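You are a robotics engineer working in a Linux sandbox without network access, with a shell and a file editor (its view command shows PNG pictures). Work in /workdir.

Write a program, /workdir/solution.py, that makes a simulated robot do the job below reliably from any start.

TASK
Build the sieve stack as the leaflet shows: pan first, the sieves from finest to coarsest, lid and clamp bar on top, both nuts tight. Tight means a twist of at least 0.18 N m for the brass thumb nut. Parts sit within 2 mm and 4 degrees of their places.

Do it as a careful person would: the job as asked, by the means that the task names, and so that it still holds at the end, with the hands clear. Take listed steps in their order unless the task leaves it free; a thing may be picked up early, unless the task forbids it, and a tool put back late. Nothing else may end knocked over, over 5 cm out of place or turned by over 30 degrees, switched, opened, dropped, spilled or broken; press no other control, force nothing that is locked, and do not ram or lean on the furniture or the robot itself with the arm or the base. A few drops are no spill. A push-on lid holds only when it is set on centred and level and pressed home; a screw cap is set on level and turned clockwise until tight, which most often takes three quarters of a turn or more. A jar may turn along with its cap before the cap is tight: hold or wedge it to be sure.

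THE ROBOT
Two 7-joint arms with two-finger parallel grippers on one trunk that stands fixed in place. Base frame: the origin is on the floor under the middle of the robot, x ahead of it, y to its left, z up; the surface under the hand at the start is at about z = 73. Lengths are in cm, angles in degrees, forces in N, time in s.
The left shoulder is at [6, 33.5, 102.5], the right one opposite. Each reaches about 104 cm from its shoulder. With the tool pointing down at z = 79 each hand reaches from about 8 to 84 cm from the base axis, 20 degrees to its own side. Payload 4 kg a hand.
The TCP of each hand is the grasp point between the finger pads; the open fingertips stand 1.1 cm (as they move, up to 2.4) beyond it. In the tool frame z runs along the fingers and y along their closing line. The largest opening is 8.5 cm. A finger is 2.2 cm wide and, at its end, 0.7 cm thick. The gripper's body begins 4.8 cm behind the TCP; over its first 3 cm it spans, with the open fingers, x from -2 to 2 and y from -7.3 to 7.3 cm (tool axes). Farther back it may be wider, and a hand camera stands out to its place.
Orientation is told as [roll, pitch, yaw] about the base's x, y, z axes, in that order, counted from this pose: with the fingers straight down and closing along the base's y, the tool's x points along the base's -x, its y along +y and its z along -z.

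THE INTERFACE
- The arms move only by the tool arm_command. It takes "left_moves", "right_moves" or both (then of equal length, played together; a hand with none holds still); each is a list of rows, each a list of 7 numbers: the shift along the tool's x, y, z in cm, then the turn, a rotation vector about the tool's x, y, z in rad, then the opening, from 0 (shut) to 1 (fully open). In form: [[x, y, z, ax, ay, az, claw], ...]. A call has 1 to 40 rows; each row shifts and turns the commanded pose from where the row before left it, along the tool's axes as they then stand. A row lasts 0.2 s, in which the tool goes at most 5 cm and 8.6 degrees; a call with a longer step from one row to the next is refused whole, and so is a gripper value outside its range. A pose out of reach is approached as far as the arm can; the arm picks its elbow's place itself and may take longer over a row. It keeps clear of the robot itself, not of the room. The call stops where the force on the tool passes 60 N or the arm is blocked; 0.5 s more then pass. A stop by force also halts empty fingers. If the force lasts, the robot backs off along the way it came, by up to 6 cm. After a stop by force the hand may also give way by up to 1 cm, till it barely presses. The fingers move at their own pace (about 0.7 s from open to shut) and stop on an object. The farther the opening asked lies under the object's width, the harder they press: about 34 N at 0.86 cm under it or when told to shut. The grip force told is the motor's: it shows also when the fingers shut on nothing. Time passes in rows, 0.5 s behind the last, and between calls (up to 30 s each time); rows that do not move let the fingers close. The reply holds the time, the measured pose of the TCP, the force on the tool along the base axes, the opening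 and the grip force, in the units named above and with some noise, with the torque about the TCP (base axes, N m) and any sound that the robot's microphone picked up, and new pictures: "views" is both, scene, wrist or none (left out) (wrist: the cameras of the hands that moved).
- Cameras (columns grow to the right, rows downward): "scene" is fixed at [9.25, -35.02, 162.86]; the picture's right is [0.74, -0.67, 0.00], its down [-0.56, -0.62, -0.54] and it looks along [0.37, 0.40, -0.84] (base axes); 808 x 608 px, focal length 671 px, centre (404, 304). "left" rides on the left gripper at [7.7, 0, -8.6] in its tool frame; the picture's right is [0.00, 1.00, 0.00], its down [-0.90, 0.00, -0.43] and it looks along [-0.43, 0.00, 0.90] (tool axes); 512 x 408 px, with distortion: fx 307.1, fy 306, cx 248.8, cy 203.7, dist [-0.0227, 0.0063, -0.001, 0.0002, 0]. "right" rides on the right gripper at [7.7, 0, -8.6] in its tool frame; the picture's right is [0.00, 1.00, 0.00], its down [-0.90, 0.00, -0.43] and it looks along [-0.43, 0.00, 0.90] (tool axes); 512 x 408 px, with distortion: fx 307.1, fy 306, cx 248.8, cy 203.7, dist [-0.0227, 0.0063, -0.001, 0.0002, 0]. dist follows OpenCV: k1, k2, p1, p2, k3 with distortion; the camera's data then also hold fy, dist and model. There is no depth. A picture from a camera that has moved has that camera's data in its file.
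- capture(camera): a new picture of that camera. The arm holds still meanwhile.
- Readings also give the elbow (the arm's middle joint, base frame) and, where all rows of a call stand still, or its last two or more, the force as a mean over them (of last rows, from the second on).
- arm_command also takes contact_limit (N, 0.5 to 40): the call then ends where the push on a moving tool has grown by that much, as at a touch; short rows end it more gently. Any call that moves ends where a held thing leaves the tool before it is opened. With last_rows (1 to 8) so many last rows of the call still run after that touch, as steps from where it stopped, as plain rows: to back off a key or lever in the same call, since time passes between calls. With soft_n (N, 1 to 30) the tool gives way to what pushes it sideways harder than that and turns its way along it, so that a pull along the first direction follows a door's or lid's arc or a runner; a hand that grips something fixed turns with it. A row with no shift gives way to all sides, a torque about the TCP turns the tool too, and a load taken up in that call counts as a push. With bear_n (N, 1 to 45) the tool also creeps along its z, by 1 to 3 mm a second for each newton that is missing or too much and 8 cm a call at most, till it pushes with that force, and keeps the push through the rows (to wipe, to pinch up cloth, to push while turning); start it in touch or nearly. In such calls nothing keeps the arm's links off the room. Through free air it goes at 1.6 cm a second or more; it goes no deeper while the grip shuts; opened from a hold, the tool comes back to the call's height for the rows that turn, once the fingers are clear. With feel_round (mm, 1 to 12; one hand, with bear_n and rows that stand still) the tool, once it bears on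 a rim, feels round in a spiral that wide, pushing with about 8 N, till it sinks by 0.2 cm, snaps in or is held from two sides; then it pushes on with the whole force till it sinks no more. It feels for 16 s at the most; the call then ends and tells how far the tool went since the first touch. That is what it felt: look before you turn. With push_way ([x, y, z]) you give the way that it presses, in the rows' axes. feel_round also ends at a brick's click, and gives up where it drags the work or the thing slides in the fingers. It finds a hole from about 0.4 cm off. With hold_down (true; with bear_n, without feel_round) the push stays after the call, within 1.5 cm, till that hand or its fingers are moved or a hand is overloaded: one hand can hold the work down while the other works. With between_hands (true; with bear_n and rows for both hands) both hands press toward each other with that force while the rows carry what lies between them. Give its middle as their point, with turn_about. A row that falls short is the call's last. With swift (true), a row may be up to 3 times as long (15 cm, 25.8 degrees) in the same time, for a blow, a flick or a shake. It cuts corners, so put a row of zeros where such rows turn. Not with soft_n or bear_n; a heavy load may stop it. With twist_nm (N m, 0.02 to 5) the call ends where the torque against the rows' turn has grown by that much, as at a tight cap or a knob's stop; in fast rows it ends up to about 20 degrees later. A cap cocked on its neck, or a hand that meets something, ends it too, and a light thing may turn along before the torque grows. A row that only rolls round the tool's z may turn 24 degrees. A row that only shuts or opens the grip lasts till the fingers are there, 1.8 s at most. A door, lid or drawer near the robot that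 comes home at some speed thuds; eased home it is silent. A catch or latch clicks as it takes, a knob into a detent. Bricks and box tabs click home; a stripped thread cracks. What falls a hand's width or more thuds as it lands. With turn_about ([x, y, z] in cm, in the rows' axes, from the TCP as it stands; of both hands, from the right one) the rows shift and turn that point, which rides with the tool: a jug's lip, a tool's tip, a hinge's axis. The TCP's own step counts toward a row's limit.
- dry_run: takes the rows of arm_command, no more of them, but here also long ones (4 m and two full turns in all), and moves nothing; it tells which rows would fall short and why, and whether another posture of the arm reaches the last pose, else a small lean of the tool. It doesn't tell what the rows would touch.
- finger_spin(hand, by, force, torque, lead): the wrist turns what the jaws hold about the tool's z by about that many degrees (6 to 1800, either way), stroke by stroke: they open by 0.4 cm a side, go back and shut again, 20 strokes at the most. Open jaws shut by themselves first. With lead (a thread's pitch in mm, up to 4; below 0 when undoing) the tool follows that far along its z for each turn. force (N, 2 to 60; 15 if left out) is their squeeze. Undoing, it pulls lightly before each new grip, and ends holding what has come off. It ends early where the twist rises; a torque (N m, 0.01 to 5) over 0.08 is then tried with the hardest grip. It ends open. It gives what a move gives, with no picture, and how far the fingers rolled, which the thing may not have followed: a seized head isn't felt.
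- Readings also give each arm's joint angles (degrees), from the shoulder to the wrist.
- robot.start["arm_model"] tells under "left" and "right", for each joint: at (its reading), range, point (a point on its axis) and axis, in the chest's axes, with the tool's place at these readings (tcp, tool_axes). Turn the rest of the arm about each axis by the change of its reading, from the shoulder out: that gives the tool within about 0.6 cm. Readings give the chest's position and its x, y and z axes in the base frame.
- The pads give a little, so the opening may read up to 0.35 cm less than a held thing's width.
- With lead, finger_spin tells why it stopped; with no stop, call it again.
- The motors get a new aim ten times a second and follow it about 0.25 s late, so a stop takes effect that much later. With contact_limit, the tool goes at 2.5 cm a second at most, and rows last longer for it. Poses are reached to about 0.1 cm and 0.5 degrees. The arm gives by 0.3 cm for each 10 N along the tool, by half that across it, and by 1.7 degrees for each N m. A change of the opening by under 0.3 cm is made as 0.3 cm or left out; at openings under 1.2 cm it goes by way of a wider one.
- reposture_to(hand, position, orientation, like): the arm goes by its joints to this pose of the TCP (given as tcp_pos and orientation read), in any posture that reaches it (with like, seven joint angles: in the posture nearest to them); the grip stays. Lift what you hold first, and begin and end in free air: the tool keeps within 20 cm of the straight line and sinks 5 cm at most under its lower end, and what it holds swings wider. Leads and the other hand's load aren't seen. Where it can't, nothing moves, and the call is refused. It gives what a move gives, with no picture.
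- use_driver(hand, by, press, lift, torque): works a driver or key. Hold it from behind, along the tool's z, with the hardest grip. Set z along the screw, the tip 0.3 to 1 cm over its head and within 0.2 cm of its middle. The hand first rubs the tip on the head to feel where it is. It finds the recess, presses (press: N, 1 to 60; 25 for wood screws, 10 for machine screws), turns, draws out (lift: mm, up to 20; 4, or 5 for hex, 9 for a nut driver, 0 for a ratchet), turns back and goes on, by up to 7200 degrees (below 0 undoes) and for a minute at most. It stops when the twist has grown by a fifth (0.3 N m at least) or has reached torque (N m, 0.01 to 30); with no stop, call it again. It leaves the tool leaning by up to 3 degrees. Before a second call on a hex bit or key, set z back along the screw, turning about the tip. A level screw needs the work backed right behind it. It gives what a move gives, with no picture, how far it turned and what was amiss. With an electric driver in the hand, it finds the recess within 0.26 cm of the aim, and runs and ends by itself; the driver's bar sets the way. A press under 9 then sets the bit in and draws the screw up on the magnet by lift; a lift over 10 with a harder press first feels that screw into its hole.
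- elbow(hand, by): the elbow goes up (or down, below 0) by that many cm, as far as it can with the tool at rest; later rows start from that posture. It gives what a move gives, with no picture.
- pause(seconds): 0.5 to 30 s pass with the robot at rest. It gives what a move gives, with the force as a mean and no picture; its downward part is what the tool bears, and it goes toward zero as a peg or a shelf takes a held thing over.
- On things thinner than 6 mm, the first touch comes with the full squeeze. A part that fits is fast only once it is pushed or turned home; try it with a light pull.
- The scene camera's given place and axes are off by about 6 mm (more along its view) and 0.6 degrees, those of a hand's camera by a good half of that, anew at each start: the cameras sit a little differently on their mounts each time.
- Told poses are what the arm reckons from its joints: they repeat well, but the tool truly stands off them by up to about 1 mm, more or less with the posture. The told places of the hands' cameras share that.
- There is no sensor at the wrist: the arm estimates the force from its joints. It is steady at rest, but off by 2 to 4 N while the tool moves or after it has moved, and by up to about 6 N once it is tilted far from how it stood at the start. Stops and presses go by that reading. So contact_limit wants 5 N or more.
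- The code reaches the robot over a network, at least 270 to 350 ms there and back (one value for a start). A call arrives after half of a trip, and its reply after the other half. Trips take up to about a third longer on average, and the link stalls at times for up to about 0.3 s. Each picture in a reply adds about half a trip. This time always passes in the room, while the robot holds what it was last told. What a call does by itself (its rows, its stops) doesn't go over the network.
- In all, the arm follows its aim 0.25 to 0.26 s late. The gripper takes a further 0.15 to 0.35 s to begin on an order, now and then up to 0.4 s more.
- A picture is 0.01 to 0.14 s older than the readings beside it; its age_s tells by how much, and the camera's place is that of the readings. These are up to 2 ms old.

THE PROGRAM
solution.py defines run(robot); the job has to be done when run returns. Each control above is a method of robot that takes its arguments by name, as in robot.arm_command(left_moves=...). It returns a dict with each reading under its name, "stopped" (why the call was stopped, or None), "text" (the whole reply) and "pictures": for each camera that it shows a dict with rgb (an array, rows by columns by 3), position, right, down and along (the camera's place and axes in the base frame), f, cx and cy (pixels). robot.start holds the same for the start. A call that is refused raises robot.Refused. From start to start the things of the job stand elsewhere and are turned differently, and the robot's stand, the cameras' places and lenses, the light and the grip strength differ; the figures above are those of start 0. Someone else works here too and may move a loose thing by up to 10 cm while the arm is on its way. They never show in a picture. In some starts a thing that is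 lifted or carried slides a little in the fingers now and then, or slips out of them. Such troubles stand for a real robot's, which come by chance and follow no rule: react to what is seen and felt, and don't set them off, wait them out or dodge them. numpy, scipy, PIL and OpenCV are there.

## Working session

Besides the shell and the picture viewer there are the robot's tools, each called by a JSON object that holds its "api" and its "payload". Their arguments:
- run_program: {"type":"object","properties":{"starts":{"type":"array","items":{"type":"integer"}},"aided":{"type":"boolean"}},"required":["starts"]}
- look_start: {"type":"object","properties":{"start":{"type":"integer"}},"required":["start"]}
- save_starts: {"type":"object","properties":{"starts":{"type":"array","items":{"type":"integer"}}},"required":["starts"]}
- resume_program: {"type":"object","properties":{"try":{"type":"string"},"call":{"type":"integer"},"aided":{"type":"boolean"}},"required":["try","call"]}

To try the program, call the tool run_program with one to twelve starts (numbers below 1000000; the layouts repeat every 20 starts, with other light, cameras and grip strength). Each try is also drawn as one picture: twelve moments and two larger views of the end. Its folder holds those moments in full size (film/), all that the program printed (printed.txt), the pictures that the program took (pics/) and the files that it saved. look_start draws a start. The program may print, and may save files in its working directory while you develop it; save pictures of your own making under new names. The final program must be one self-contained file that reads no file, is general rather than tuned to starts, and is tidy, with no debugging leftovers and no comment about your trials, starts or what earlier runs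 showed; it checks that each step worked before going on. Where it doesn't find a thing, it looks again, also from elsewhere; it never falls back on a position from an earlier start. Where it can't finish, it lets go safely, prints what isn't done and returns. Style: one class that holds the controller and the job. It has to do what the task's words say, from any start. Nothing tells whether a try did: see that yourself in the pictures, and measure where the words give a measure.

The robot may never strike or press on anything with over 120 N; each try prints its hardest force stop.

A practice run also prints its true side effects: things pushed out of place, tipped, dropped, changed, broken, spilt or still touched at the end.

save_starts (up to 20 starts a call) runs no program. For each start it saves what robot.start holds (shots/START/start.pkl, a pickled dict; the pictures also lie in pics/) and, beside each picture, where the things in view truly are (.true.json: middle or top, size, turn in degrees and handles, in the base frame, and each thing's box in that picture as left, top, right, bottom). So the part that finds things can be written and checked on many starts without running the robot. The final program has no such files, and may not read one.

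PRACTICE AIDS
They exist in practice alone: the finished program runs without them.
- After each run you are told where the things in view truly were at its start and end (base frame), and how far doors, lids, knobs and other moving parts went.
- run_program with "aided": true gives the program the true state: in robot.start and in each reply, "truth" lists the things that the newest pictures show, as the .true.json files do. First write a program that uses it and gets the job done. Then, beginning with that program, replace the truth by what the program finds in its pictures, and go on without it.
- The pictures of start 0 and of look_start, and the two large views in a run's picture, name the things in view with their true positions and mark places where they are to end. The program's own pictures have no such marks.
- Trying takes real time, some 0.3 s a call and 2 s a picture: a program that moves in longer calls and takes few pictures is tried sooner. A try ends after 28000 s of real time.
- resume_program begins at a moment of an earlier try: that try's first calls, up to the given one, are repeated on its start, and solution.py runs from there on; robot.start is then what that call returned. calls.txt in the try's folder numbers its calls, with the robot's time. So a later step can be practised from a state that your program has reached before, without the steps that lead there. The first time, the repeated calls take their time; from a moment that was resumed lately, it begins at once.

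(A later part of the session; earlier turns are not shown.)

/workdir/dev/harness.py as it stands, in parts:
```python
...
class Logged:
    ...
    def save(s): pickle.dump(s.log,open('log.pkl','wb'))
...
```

{"api": "run_program", "payload": {"starts": [305,306,308,310,312,314,316,319,320,324,329,331]}}

```text
start 305: the program ran to its end; ended at 936 s after 414 calls; force stops 0; side effects: none; picture: runs/020_start305/film.png
truly, at the start (base frame, cm): bottom pan middle [52.1, -25.2, 75.7], turned 172.0 degrees; finest sieve middle [51.6, 22.8, 75.7], turned -148.0 degrees; fine sieve middle [33.4, -23.0, 75.7], turned 58.0 degrees; medium sieve middle [46.5, 41.8, 75.4], turned 177.0 degrees; coarse sieve middle [33.5, 25.3, 75.7], turned 0.0 degrees; sieve lid middle [39.6, -10.7, 75.2], turned 95.0 degrees; clamp bar middle [50.9, -0.2, 74.6], turned 85.0 degrees; brass thumb nut middle [37.7, 34.8, 75.0], turned -137.0 degrees; grader base middle [38.5, 4.0, 83.9], turned -90.0 degrees; sieves board middle [41.5, 4.0, 73.5], turned -90.0 degrees; sieve stack leaflet middle [71.0, 2.6, 86.3], turned -89.0 degrees
truly, at the end (base frame, cm): bottom pan middle [38.5, 4.0, 77.2], turned -159.0 degrees; finest sieve middle [38.4, 4.1, 79.9], turned -177.0 degrees; fine sieve middle [38.4, 4.1, 82.6], turned 82.0 degrees; medium sieve middle [38.4, 4.1, 85.3], turned 118.0 degrees; coarse sieve middle [38.4, 4.1, 88.0], turned -14.0 degrees; sieve lid middle [38.4, 4.1, 90.2], turned 97.0 degrees; clamp bar middle [38.5, 4.0, 92.1], turned 90.0 degrees; brass thumb nut middle [38.5, 10.4, 93.7], turned -168.0 degrees; brass thumb nut middle [38.5, -2.4, 93.7], turned -156.0 degrees; grader base middle [38.5, 4.0, 83.9], turned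 -90.0 degrees; sieves board middle [41.5, 4.0, 73.5], turned -90.0 degrees
The left nut bears a twist of 0.35 N m.
Looking for the right nut.
The right nut bears a twist of 0.25 N m.
The stack is built and both nuts are tight.

start 306: the program ran to its end; ended at 749 s after 315 calls; force stops 0; side effects: none; picture: runs/020_start306/film.png
truly, at the start (base frame, cm): bottom pan middle [38.6, -7.3, 75.5], turned 140.0 degrees; finest sieve middle [61.2, 24.2, 75.7], turned 175.0 degrees; fine sieve middle [38.6, -20.2, 75.5], turned 56.0 degrees; medium sieve middle [41.2, 43.7, 75.7], turned 56.0 degrees; coarse sieve middle [45.1, 29.8, 75.7], turned 27.0 degrees; sieve lid middle [52.6, -9.3, 75.2], turned -15.0 degrees; clamp bar middle [60.0, 9.0, 74.6], turned -90.0 degrees; brass thumb nut middle [53.4, 40.7, 75.0], turned -124.0 degrees; brass thumb nut middle [61.0, -23.7, 75.0], turned -19.0 degrees; grader base middle [48.5, 9.0, 83.9], turned -90.0 degrees; sieves board middle [51.5, 9.0, 73.5], turned -90.0 degrees; sieve stack leaflet middle [83.9, 9.8, 86.3], turned -100.0 degrees
truly, at the end (base frame, cm): bottom pan middle [48.5, 9.0, 77.2], turned 111.0 degrees; finest sieve middle [48.6, 9.0, 79.9], turned 146.0 degrees; fine sieve middle [48.6, 8.9, 82.6], turned -1.0 degrees; medium sieve middle [48.6, 8.9, 85.3], turned 27.0 degrees; coarse sieve middle [48.6, 9.0, 88.0], turned 10.0 degrees; sieve lid middle [48.6, 9.0, 90.2], turned 0.0 degrees; clamp bar middle [48.6, 9.0, 92.1], turned -90.0 degrees; brass thumb nut middle [48.6, 15.4, 93.7], turned -170.0 degrees; brass thumb nut middle [48.5, 2.6, 93.7], turned -5.0 degrees; grader base middle [48.5, 9.0, 83.9], turned -90.0 degrees; sieves board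 middle [51.5, 9.0, 73.5], turned -90.0 degrees
The left nut bears a twist of 0.36 N m.
The right nut bears a twist of 0.35 N m.
The stack is built and both nuts are tight.

start 308: the program ran to its end; ended at 721 s after 305 calls; force stops 0; side effects: none; picture: runs/020_start308/film.png
truly, at the start (base frame, cm): bottom pan middle [46.6, -11.7, 75.7], turned 63.0 degrees; finest sieve middle [62.0, 25.0, 75.7], turned -86.0 degrees; fine sieve middle [50.6, -31.8, 75.7], turned 22.0 degrees; medium sieve middle [47.6, 37.5, 75.7], turned -58.0 degrees; coarse sieve middle [45.3, 20.6, 75.7], turned 4.0 degrees; sieve lid middle [61.9, -16.8, 75.2], turned -73.0 degrees; clamp bar middle [68.1, 5.9, 74.6], turned -70.0 degrees; brass thumb nut middle [66.8, 37.9, 75.0], turned -31.0 degrees; brass thumb nut middle [63.3, -31.6, 75.0], turned 90.0 degrees; grader base middle [53.5, 4.0, 83.9], turned -90.0 degrees; sieves board middle [56.5, 4.0, 73.5], turned -90.0 degrees
truly, at the end (base frame, cm): bottom pan middle [53.6, 4.1, 77.2], turned 64.0 degrees; finest sieve middle [53.6, 4.1, 79.9], turned -115.0 degrees; fine sieve middle [53.6, 4.1, 82.6], turned 53.0 degrees; medium sieve middle [53.6, 4.1, 85.3], turned -86.0 degrees; coarse sieve middle [53.6, 4.1, 88.0], turned 4.0 degrees; sieve lid middle [53.6, 4.0, 90.2], turned -58.0 degrees; clamp bar middle [53.6, 4.0, 92.1], turned -90.0 degrees; brass thumb nut middle [53.5, 10.4, 93.7], turned -67.0 degrees; brass thumb nut middle [53.5, -2.4, 93.7], turned 103.0 degrees; grader base middle [53.5, 4.0, 83.9], turned -90.0 degrees
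The left nut bears a twist of 0.46 N m.
The right nut bears a twist of 0.55 N m.
The stack is built and both nuts are tight.

start 310: the program ran to its end; ended at 842 s after 353 calls; force stops 0; side effects: none; picture: runs/020_start310/film.png
truly, at the start (base frame, cm): bottom pan middle [44.5, -20.4, 75.7], turned 17.0 degrees; finest sieve middle [49.0, 18.4, 75.7], turned -102.0 degrees; fine sieve middle [38.6, -32.8, 75.7], turned -139.0 degrees; medium sieve middle [37.8, 37.5, 75.3], turned -145.0 degrees; coarse sieve middle [35.5, 14.9, 75.7], turned 177.0 degrees; sieve lid middle [57.3, -20.9, 75.2], turned -95.0 degrees; clamp bar middle [58.8, 3.1, 74.6], turned 123.0 degrees; brass thumb nut middle [51.0, 36.9, 74.0], turned 112.0 degrees; brass thumb nut middle [53.8, -32.9, 75.0], turned -140.0 degrees; grader base middle [43.5, -1.0, 83.9], turned -90.0 degrees; sieves board middle [46.5, -1.0, 73.5], turned -90.0 degrees; sieve stack leaflet middle [78.3, 0.2, 86.3], turned -96.0 degrees
truly, at the end (base frame, cm): bottom pan middle [43.5, -1.0, 77.2], turned 32.0 degrees; finest sieve middle [43.5, -1.0, 79.9], turned -116.0 degrees; fine sieve middle [43.5, -1.0, 82.6], turned -138.0 degrees; medium sieve middle [43.4, -1.0, 85.3], turned 143.0 degrees; coarse sieve middle [43.4, -1.0, 88.0], turned 179.0 degrees; sieve lid middle [43.4, -0.9, 90.2], turned -65.0 degrees; clamp bar middle [43.6, -0.9, 92.1], turned 90.0 degrees; brass thumb nut middle [43.5, 5.4, 93.7], turned 52.0 degrees; brass thumb nut middle [43.5, -7.4, 93.7], turned -130.0 degrees; grader base middle [43.5, -1.0, 83.9], turned -90.0 degrees; sieves board middle [46.5, -1.0, 73.5], turned -90.0 degrees
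Looking for the fine sieve.
The left nut bears a twist of 0.38 N m.
The right nut bears a twist of 0.37 N m.
The stack is built and both nuts are tight.

start 312: the program ran to its end; ended at 751 s after 317 calls; force stops 0; side effects: none; picture: runs/020_start312/film.png
truly, at the start (base frame, cm): bottom pan middle [54.8, -11.7, 75.7], turned -108.0 degrees; finest sieve middle [66.9, 27.4, 75.7], turned 176.0 degrees; fine sieve middle [62.5, -28.6, 75.7], turned 174.0 degrees; medium sieve middle [52.5, 41.3, 75.4], turned -27.0 degrees; coarse sieve middle [49.7, 19.5, 75.7], turned 70.0 degrees; sieve lid middle [72.9, -12.0, 75.2], turned -59.0 degrees; clamp bar middle [70.0, 4.0, 74.6], turned -90.0 degrees; brass thumb nut middle [66.4, 40.9, 74.6], turned 115.0 degrees; brass thumb nut middle [70.7, -24.0, 75.0], turned 134.0 degrees; grader base middle [58.5, 4.0, 83.9], turned -90.0 degrees; sieves board middle [61.5, 4.0, 73.5], turned -90.0 degrees
truly, at the end (base frame, cm): bottom pan middle [58.6, 4.1, 77.2], turned -106.0 degrees; finest sieve middle [58.6, 4.1, 79.9], turned 148.0 degrees; fine sieve middle [58.6, 4.1, 82.6], turned -152.0 degrees; medium sieve middle [58.6, 4.1, 85.3], turned -80.0 degrees; coarse sieve middle [58.6, 4.1, 88.0], turned 54.0 degrees; sieve lid middle [58.6, 4.1, 90.2], turned -40.0 degrees; clamp bar middle [58.5, 4.1, 92.1], turned -90.0 degrees; brass thumb nut middle [58.5, 10.5, 93.7], turned 74.0 degrees; brass thumb nut middle [58.5, -2.3, 93.7], turned 132.0 degrees; grader base middle [58.5, 4.1, 83.9], turned -90.0 degrees
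The clamp bar has slipped from the fingers.
Looking for the clamp bar.
The left nut bears a twist of 0.58 N m.
The right nut bears a twist of 0.39 N m.
The stack is built and both nuts are tight.

start 314: the program ran to its end; ended at 880 s after 367 calls; force stops 0; side effects: none; picture: runs/020_start314/film.png
truly, at the start (base frame, cm): bottom pan middle [53.4, -1.0, 75.7], turned 5.0 degrees; finest sieve middle [74.2, 31.4, 75.6], turned 175.0 degrees; fine sieve middle [66.9, -5.7, 75.7], turned 158.0 degrees; medium sieve middle [56.3, 45.2, 75.7], turned -111.0 degrees; coarse sieve middle [48.3, 31.3, 75.5], turned -93.0 degrees; sieve lid middle [68.2, -22.7, 75.1], turned -15.0 degrees; clamp bar middle [72.7, 14.0, 74.6], turned 145.0 degrees; brass thumb nut middle [74.7, 43.0, 74.5], turned 107.0 degrees; brass thumb nut middle [54.3, -13.6, 75.0], turned -16.0 degrees; grader base middle [58.5, 14.0, 83.9], turned -90.0 degrees; sieves board middle [61.5, 14.0, 73.5], turned -90.0 degrees
truly, at the end (base frame, cm): bottom pan middle [58.5, 13.9, 77.2], turned 7.0 degrees; finest sieve middle [58.4, 13.9, 79.9], turned 144.0 degrees; fine sieve middle [58.4, 14.0, 82.6], turned 179.0 degrees; medium sieve middle [58.3, 14.0, 85.3], turned -138.0 degrees; coarse sieve middle [58.3, 13.9, 88.0], turned -79.0 degrees; sieve lid middle [58.4, 14.0, 90.2], turned 16.0 degrees; clamp bar middle [58.4, 13.9, 92.1], turned 90.0 degrees; brass thumb nut middle [58.4, 20.4, 93.7], turned 65.0 degrees; brass thumb nut middle [58.4, 7.6, 93.7], turned -19.0 degrees; grader base middle [58.4, 14.0, 83.9], turned -90.0 degrees
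Looking for the left nut.
The left nut bears a twist of 0.46 N m.
The right nut bears a twist of 0.38 N m.
The stack is built and both nuts are tight.

start 316: the program ran to its end; ended at 743 s after 324 calls; force stops 0; side effects: none; picture: runs/020_start316/film.png
truly, at the start (base frame, cm): bottom pan middle [34.5, -6.5, 75.7], turned -4.0 degrees; finest sieve middle [51.1, 30.0, 75.7], turned 139.0 degrees; fine sieve middle [35.0, -19.1, 75.7], turned 122.0 degrees; medium sieve middle [35.2, 45.8, 75.7], turned 176.0 degrees; coarse sieve middle [33.9, 30.3, 75.7], turned -108.0 degrees; sieve lid middle [54.5, -5.8, 75.0], turned 115.0 degrees; clamp bar middle [51.4, 12.6, 74.6], turned 77.0 degrees; brass thumb nut middle [54.5, 41.0, 74.6], turned -58.0 degrees; brass thumb nut middle [29.9, 2.1, 75.0], turned -37.0 degrees; grader base middle [38.5, 14.0, 83.9], turned -90.0 degrees; sieves board middle [41.5, 14.0, 73.5], turned -90.0 degrees; sieve stack leaflet middle [76.1, 9.2, 86.3], turned -79.0 degrees
truly, at the end (base frame, cm): bottom pan middle [38.6, 14.1, 77.2], turned -6.0 degrees; finest sieve middle [38.6, 14.0, 79.9], turned 110.0 degrees; fine sieve middle [38.5, 14.1, 82.6], turned 136.0 degrees; medium sieve middle [38.5, 14.1, 85.3], turned 133.0 degrees; coarse sieve middle [38.6, 14.1, 88.0], turned -120.0 degrees; sieve lid middle [38.5, 14.1, 90.2], turned 144.0 degrees; clamp bar middle [38.6, 14.0, 92.1], turned 90.0 degrees; brass thumb nut middle [38.5, 20.4, 93.7], turned -40.0 degrees; brass thumb nut middle [38.5, 7.6, 93.7], turned -88.0 degrees; grader base middle [38.5, 14.0, 83.9], turned -90.0 degrees; sieves board middle [41.5, 14.0, 73.5], turned -90.0 degrees
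The left nut bears a twist of 0.29 N m.
The right nut bears a twist of 0.45 N m.
The stack is built and both nuts are tight.

start 319: the program ran to its end; ended at 901 s after 381 calls; force stops 0; side effects: none; picture: runs/020_start319/film.png
truly, at the start (base frame, cm): bottom pan middle [33.6, -24.9, 75.5], turned -5.0 degrees; finest sieve middle [56.8, 11.1, 75.7], turned 105.0 degrees; fine sieve middle [38.3, -41.6, 75.7], turned -28.0 degrees; medium sieve middle [38.6, 31.1, 75.5], turned -157.0 degrees; coarse sieve middle [43.5, 8.6, 75.7], turned 104.0 degrees; sieve lid middle [46.1, -21.9, 75.2], turned -173.0 degrees; clamp bar middle [55.0, -6.0, 74.6], turned -90.0 degrees; brass thumb nut middle [50.5, 28.7, 75.0], turned -150.0 degrees; brass thumb nut middle [41.3, -32.9, 75.0], turned -119.0 degrees; grader base middle [43.5, -6.0, 83.9], turned -90.0 degrees; sieve stack leaflet middle [78.7, 4.1, 86.3], turned -88.0 degrees; sieves board middle [46.5, -6.0, 73.5], turned -90.0 degrees
truly, at the end (base frame, cm): bottom pan middle [43.5, -5.9, 77.2], turned -49.0 degrees; finest sieve middle [43.5, -5.9, 79.9], turned 91.0 degrees; fine sieve middle [43.5, -5.9, 82.6], turned 15.0 degrees; medium sieve middle [43.5, -5.9, 85.3], turned 132.0 degrees; coarse sieve middle [43.5, -5.9, 88.0], turned 89.0 degrees; sieve lid middle [43.5, -5.9, 90.2], turned -158.0 degrees; clamp bar middle [43.5, -5.9, 92.1], turned -90.0 degrees; brass thumb nut middle [43.5, 0.4, 93.7], turned 164.0 degrees; brass thumb nut middle [43.5, -12.4, 93.7], turned -90.0 degrees; grader base middle [43.5, -6.0, 83.9], turned -90.0 degrees; sieves board middle [46.5, -6.0, 73.5], turned -90.0 degrees
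The left nut bears a twist of 0.35 N m.
The right nut has slipped from the fingers.
Looking for the right nut.
The right nut bears a twist of 0.27 N m.
The stack is built and both nuts are tight.

start 320: the program ran to its end; ended at 887 s after 371 calls; force stops 0; side effects: none; picture: runs/020_start320/film.png
truly, at the start (base frame, cm): bottom pan middle [43.0, -18.4, 75.7], turned 19.0 degrees; finest sieve middle [61.9, 19.2, 75.7], turned 8.0 degrees; fine sieve middle [44.4, -30.5, 75.7], turned 107.0 degrees; medium sieve middle [52.3, 38.3, 75.7], turned -161.0 degrees; coarse sieve middle [45.5, 21.5, 75.7], turned -75.0 degrees; sieve lid middle [56.1, -21.2, 75.2], turned 59.0 degrees; clamp bar middle [61.4, 1.8, 74.6], turned -55.0 degrees; brass thumb nut middle [64.9, 29.9, 74.5], turned 148.0 degrees; brass thumb nut middle [65.6, -31.3, 74.5], turned 82.0 degrees; grader base middle [48.5, 4.0, 83.9], turned -90.0 degrees; sieves board middle [51.5, 4.0, 73.5], turned -90.0 degrees
truly, at the end (base frame, cm): bottom pan middle [48.6, 4.1, 77.2], turned 32.0 degrees; finest sieve middle [48.6, 4.0, 79.9], turned -7.0 degrees; fine sieve middle [48.7, 4.0, 82.6], turned 137.0 degrees; medium sieve middle [48.6, 4.1, 85.3], turned 173.0 degrees; coarse sieve middle [48.7, 4.0, 88.0], turned -90.0 degrees; sieve lid middle [48.7, 4.1, 90.2], turned 58.0 degrees; clamp bar middle [48.6, 4.1, 92.1], turned -90.0 degrees; brass thumb nut middle [48.6, 10.5, 93.7], turned 110.0 degrees; brass thumb nut middle [48.6, -2.3, 93.7], turned -141.0 degrees; grader base middle [48.6, 4.1, 83.9], turned -90.0 degrees; sieves board middle [51.6, 4.0, 73.5], turned -90.0 degrees
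Looking for the lid.
Looking for the left nut.
The left nut bears a twist of 0.32 N m.
Looking for the right nut.
The right nut bears a twist of 0.52 N m.
The stack is built and both nuts are tight.

start 324: the program ran to its end; ended at 832 s after 356 calls; force stops 0; side effects: none; picture: runs/020_start324/film.png
truly, at the start (base frame, cm): bottom pan middle [47.7, -12.6, 75.7], turned 47.0 degrees; finest sieve middle [68.3, 23.3, 75.7], turned -113.0 degrees; fine sieve middle [43.4, -31.1, 75.5], turned -41.0 degrees; medium sieve middle [50.8, 38.0, 75.7], turned 119.0 degrees; coarse sieve middle [44.9, 25.5, 75.7], turned 150.0 degrees; sieve lid middle [68.2, -16.6, 75.2], turned 5.0 degrees; clamp bar middle [68.9, 1.7, 74.5], turned 105.0 degrees; brass thumb nut middle [59.8, 39.5, 75.0], turned -74.0 degrees; brass thumb nut middle [57.7, -34.1, 74.5], turned 12.0 degrees; grader base middle [53.5, 4.0, 83.9], turned -90.0 degrees; sieves board middle [56.5, 4.0, 73.5], turned -90.0 degrees
truly, at the end (base frame, cm): bottom pan middle [53.6, 4.1, 77.2], turned 63.0 degrees; finest sieve middle [53.5, 4.0, 79.9], turned -141.0 degrees; fine sieve middle [53.6, 3.9, 82.6], turned -23.0 degrees; medium sieve middle [53.5, 4.0, 85.3], turned 90.0 degrees; coarse sieve middle [53.5, 4.0, 88.0], turned 135.0 degrees; sieve lid middle [53.6, 4.0, 90.2], turned 19.0 degrees; clamp bar middle [53.6, 4.0, 92.1], turned 90.0 degrees; brass thumb nut middle [53.5, 10.4, 93.7], turned -109.0 degrees; brass thumb nut middle [53.5, -2.4, 93.7], turned 130.0 degrees; grader base middle [53.5, 4.0, 83.9], turned -90.0 degrees
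The left nut bears a twist of 0.47 N m.
Looking for the right nut.
The right nut bears a twist of 0.37 N m.
The stack is built and both nuts are tight.

start 329: the program ran to its end; ended at 804 s after 327 calls; force stops 0; side effects: none; picture: runs/020_start329/film.png
truly, at the start (base frame, cm): bottom pan middle [57.3, -6.1, 75.7], turned -76.0 degrees; finest sieve middle [48.6, 24.7, 75.5], turned 105.0 degrees; fine sieve middle [50.9, -19.3, 75.7], turned -60.0 degrees; medium sieve middle [66.8, 46.6, 75.4], turned 86.0 degrees; coarse sieve middle [50.7, 38.3, 75.7], turned 106.0 degrees; sieve lid middle [70.0, -8.0, 75.2], turned -18.0 degrees; clamp bar middle [70.0, 9.0, 74.6], turned -90.0 degrees; brass thumb nut middle [75.6, 35.5, 74.5], turned 85.0 degrees; brass thumb nut middle [60.5, -18.0, 75.0], turned 164.0 degrees; grader base middle [58.5, 9.0, 83.9], turned -90.0 degrees; sieves board middle [61.5, 9.0, 73.5], turned -90.0 degrees
truly, at the end (base frame, cm): bottom pan middle [58.5, 9.0, 77.2], turned -76.0 degrees; finest sieve middle [58.5, 9.1, 79.9], turned 135.0 degrees; fine sieve middle [58.4, 9.1, 82.6], turned -44.0 degrees; medium sieve middle [58.4, 9.1, 85.3], turned 41.0 degrees; coarse sieve middle [58.4, 9.1, 88.0], turned 78.0 degrees; sieve lid middle [58.5, 9.0, 90.2], turned -3.0 degrees; clamp bar middle [58.5, 9.0, 92.1], turned -90.0 degrees; brass thumb nut middle [58.5, 15.4, 93.7], turned -123.0 degrees; brass thumb nut middle [58.5, 2.6, 93.7], turned 159.0 degrees; grader base middle [58.5, 9.0, 83.9], turned -90.0 degrees
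Looking for the left nut.
The left nut bears a twist of 0.46 N m.
The right nut bears a twist of 0.50 N m.
The stack is built and both nuts are tight.

start 331: the program ran to its end; ended at 849 s after 344 calls; force stops 0; side effects: none; picture: runs/020_start331/film.png
truly, at the start (base frame, cm): bottom pan middle [52.4, -25.4, 75.7], turned -88.0 degrees; finest sieve middle [64.5, 11.7, 75.7], turned 24.0 degrees; fine sieve middle [53.2, -37.8, 75.7], turned -166.0 degrees; medium sieve middle [70.6, 26.2, 75.7], turned 128.0 degrees; coarse sieve middle [50.6, 11.1, 75.7], turned 80.0 degrees; sieve lid middle [66.3, -28.5, 75.2], turned -166.0 degrees; clamp bar middle [73.3, -10.0, 74.6], turned -118.0 degrees; brass thumb nut middle [54.8, 32.3, 74.0], turned -155.0 degrees; brass thumb nut middle [69.7, -36.8, 75.0], turned -73.0 degrees; grader base middle [58.5, -6.0, 83.9], turned -90.0 degrees; sieves board middle [61.5, -6.0, 73.5], turned -90.0 degrees
truly, at the end (base frame, cm): bottom pan middle [58.6, -6.0, 77.2], turned -107.0 degrees; finest sieve middle [58.6, -6.0, 79.9], turned 11.0 degrees; sieve lid middle [58.5, -6.0, 90.2], turned -151.0 degrees; clamp bar middle [58.7, -6.0, 92.1], turned -90.0 degrees; brass thumb nut middle [58.6, 0.4, 93.7], turned 158.0 degrees; brass thumb nut middle [58.6, -12.4, 93.7], turned -61.0 degrees; grader base middle [58.6, -6.0, 83.9], turned -90.0 degrees
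The pan has slipped from the fingers.
Looking for the pan.
The clamp bar has slipped from the fingers.
Looking for the clamp bar.
The left nut bears a twist of 0.39 N m.
The right nut bears a twist of 0.24 N m.
The stack is built and both nuts are tight.
```

```bash
cd /workdir && cmp solution.py final_v2.py && wc -l solution.py && ls runs/020_start331 runs/020_start331/pics | tail -60 && cat runs/020_start331/printed.txt
```

```text
1860 solution.py
210_right.json
210_right.png
212_right.json
212_right.png
215_right.json
215_right.png
217_right.json
217_right.png
219_right.json
219_right.png
221_right.json
221_right.png
223_right.json
223_right.png
226_right.json
226_right.png
231_left.json
231_left.png
233_left.json
233_left.png
235_left.json
235_left.png
237_left.json
237_left.png
240_left.json
240_left.png
242_left.json
242_left.png
245_left.json
245_left.png
247_left.json
247_left.png
250_left.json
250_left.png
254_left.json
254_left.png
307_left.json
307_left.png
311_right.json
311_right.png
313_right.json
313_right.png
315_right.json
315_right.png
317_right.json
317_right.png
320_right.json
320_right.png
322_right.json
322_right.png
324_right.json
324_right.png
328_right.json
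328_right.png
385_right.json
385_right.png
390_left.json
390_left.png
392_left.json
392_left.png
The pan has slipped from the fingers.
Looking for the pan.
The clamp bar has slipped from the fingers.
Looking for the clamp bar.
The left nut bears a twist of 0.39 N m.
The right nut bears a twist of 0.24 N m.
The stack is built and both nuts are tight.
```

View /workdir/runs/020_start331/pics/392_left.png

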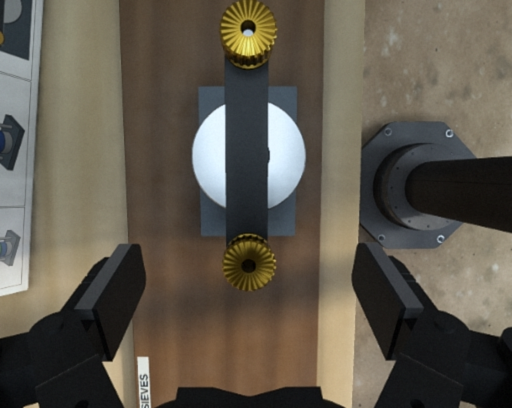

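View /workdir/runs/020_start331/pics/385_right.png

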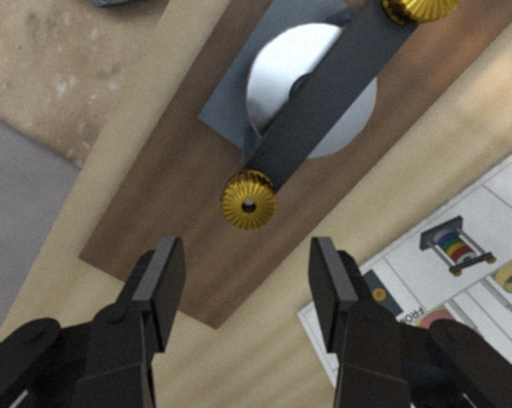

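```bash
cd /workdir && ls runs/020_start331 runs/020_start331/film; sed -n 1,80p solution.py
```

```text
runs/020_start331:
calls.txt
film
film.png
pics
printed.txt
solution.py

runs/020_start331/film:
00_0s.png
01_27s.png
02_65s.png
03_88s.png
04_150s.png
05_193s.png
06_268s.png
07_334s.png
08_469s.png
09_585s.png
10_767s.png
11_849s.png
"""Builds the sieve stack: pan, sieves from finest to coarsest, lid, clamp bar and two tight thumb nuts.

The hand cameras are calibrated on the base. Each part is found by its colour and by fitting its edges to the
pictures, is watched while it is taken and carried, and is looked at again in its seat. A part that was moved or
has slipped is searched for and taken anew. Lengths are in cm, poses are 4 x 4 transforms in the base frame.
"""
import contextlib
import functools
import itertools
import math
from types import SimpleNamespace

import cv2
import numpy as np
from scipy.spatial import cKDTree
from scipy.spatial.transform import Rotation

UP = np.array([0.0, 0.0, 1.0])
TABLE_Z = 73.0
CAMERA_MOUNT = np.array([[0.0, -0.90259, -0.43050, 7.7],
                         [1.0, 0.0, 0.0, 0.0],
                         [0.0, -0.43050, 0.90259, -8.6],
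                         [0.0, 0.0, 0.0, 1.0]])

# How stiffly a fit keeps to its first guess, along and about x, y and z; and how far, in pixels, its rounds look.
FREE = np.array([2.0, 2.0, 2.0, 30.0, 30.0, 30.0])
LEVEL = np.array([2.0, 2.0, 2.0, 1e12, 1e12, 30.0])
RESTING = np.array([2.0, 2.0, 1e12, 1e12, 1e12, 30.0])
STANDING = np.array([200.0, 200.0, 1e12, 1e12, 1e12, 5000.0])
HELD = np.array([60.0, 1e4, 150.0, 1e6, 4000.0, 1e6])
SLID = np.array([5.0, 1e4, 5.0, 1e6, 30.0, 1e6])
COARSE, FINE = (9, 7, 5, 3.5), (5, 3.5, 2.5, 2, 1.5, 1.5)




# ---------------------------------------------------------------- poses

def pose(rotation=None, place=(0.0, 0.0, 0.0)):
    """A 4 x 4 transform."""
    result = np.eye(4)
    if rotation is not None:
        result[:3, :3] = rotation
    result[:3, 3] = place
    return result


def shift(x=0.0, y=0.0, z=0.0):
    return pose(None, (x, y, z))


def turn(axis, degrees):
    """A turn about "x", "y", "z" or a unit vector."""
    vector = np.eye(3)["xyz".index(axis)] if isinstance(axis, str) else np.asarray(axis, float)
    return pose(cv2.Rodrigues(vector * math.radians(degrees))[0])


def inverse(transform):
    rotation = transform[:3, :3].T
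    return pose(rotation, -rotation @ transform[:3, 3])


def carry(transform, points):
    return np.asarray(points, float) @ transform[:3, :3].T + transform[:3, 3]


def unit(vectors):
    vectors = np.asarray(vectors, float)
    return vectors / np.maximum(np.linalg.norm(vectors, axis=-1, keepdims=True), 1e-9)


def rotation_vector(rotation):
    return Rotation.from_matrix(rotation[:3, :3]).as_rotvec()


def angle_between(a, b):
    return math.degrees(math.acos(np.clip(unit(a) @ unit(b), -1.0, 1.0)))


def tilt(transform):
```

View /workdir/runs/020_start331/film.png

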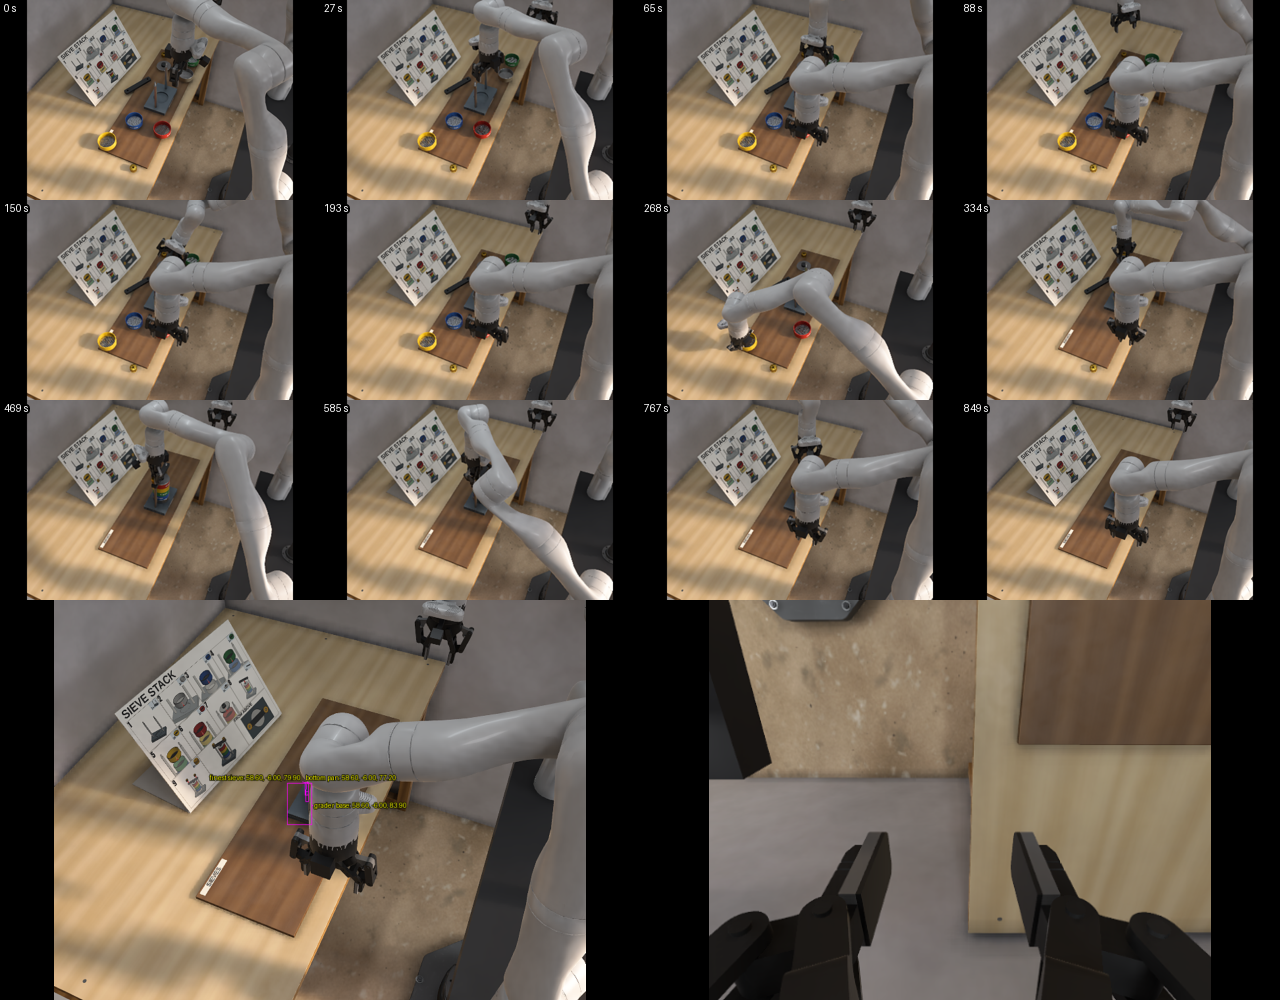

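```bash
cd /workdir && python3 -c "
from PIL import Image
im=Image.open('runs/020_start331/film/08_469s.png'); print(im.size)
w,h=im.size
im.crop((int(w*.36),int(h*.25),int(w*.62),int(h*.62))).resize((840,900),Image.LANCZOS).save('/tmp/c331.png')"
```

```text
(640, 400)
```

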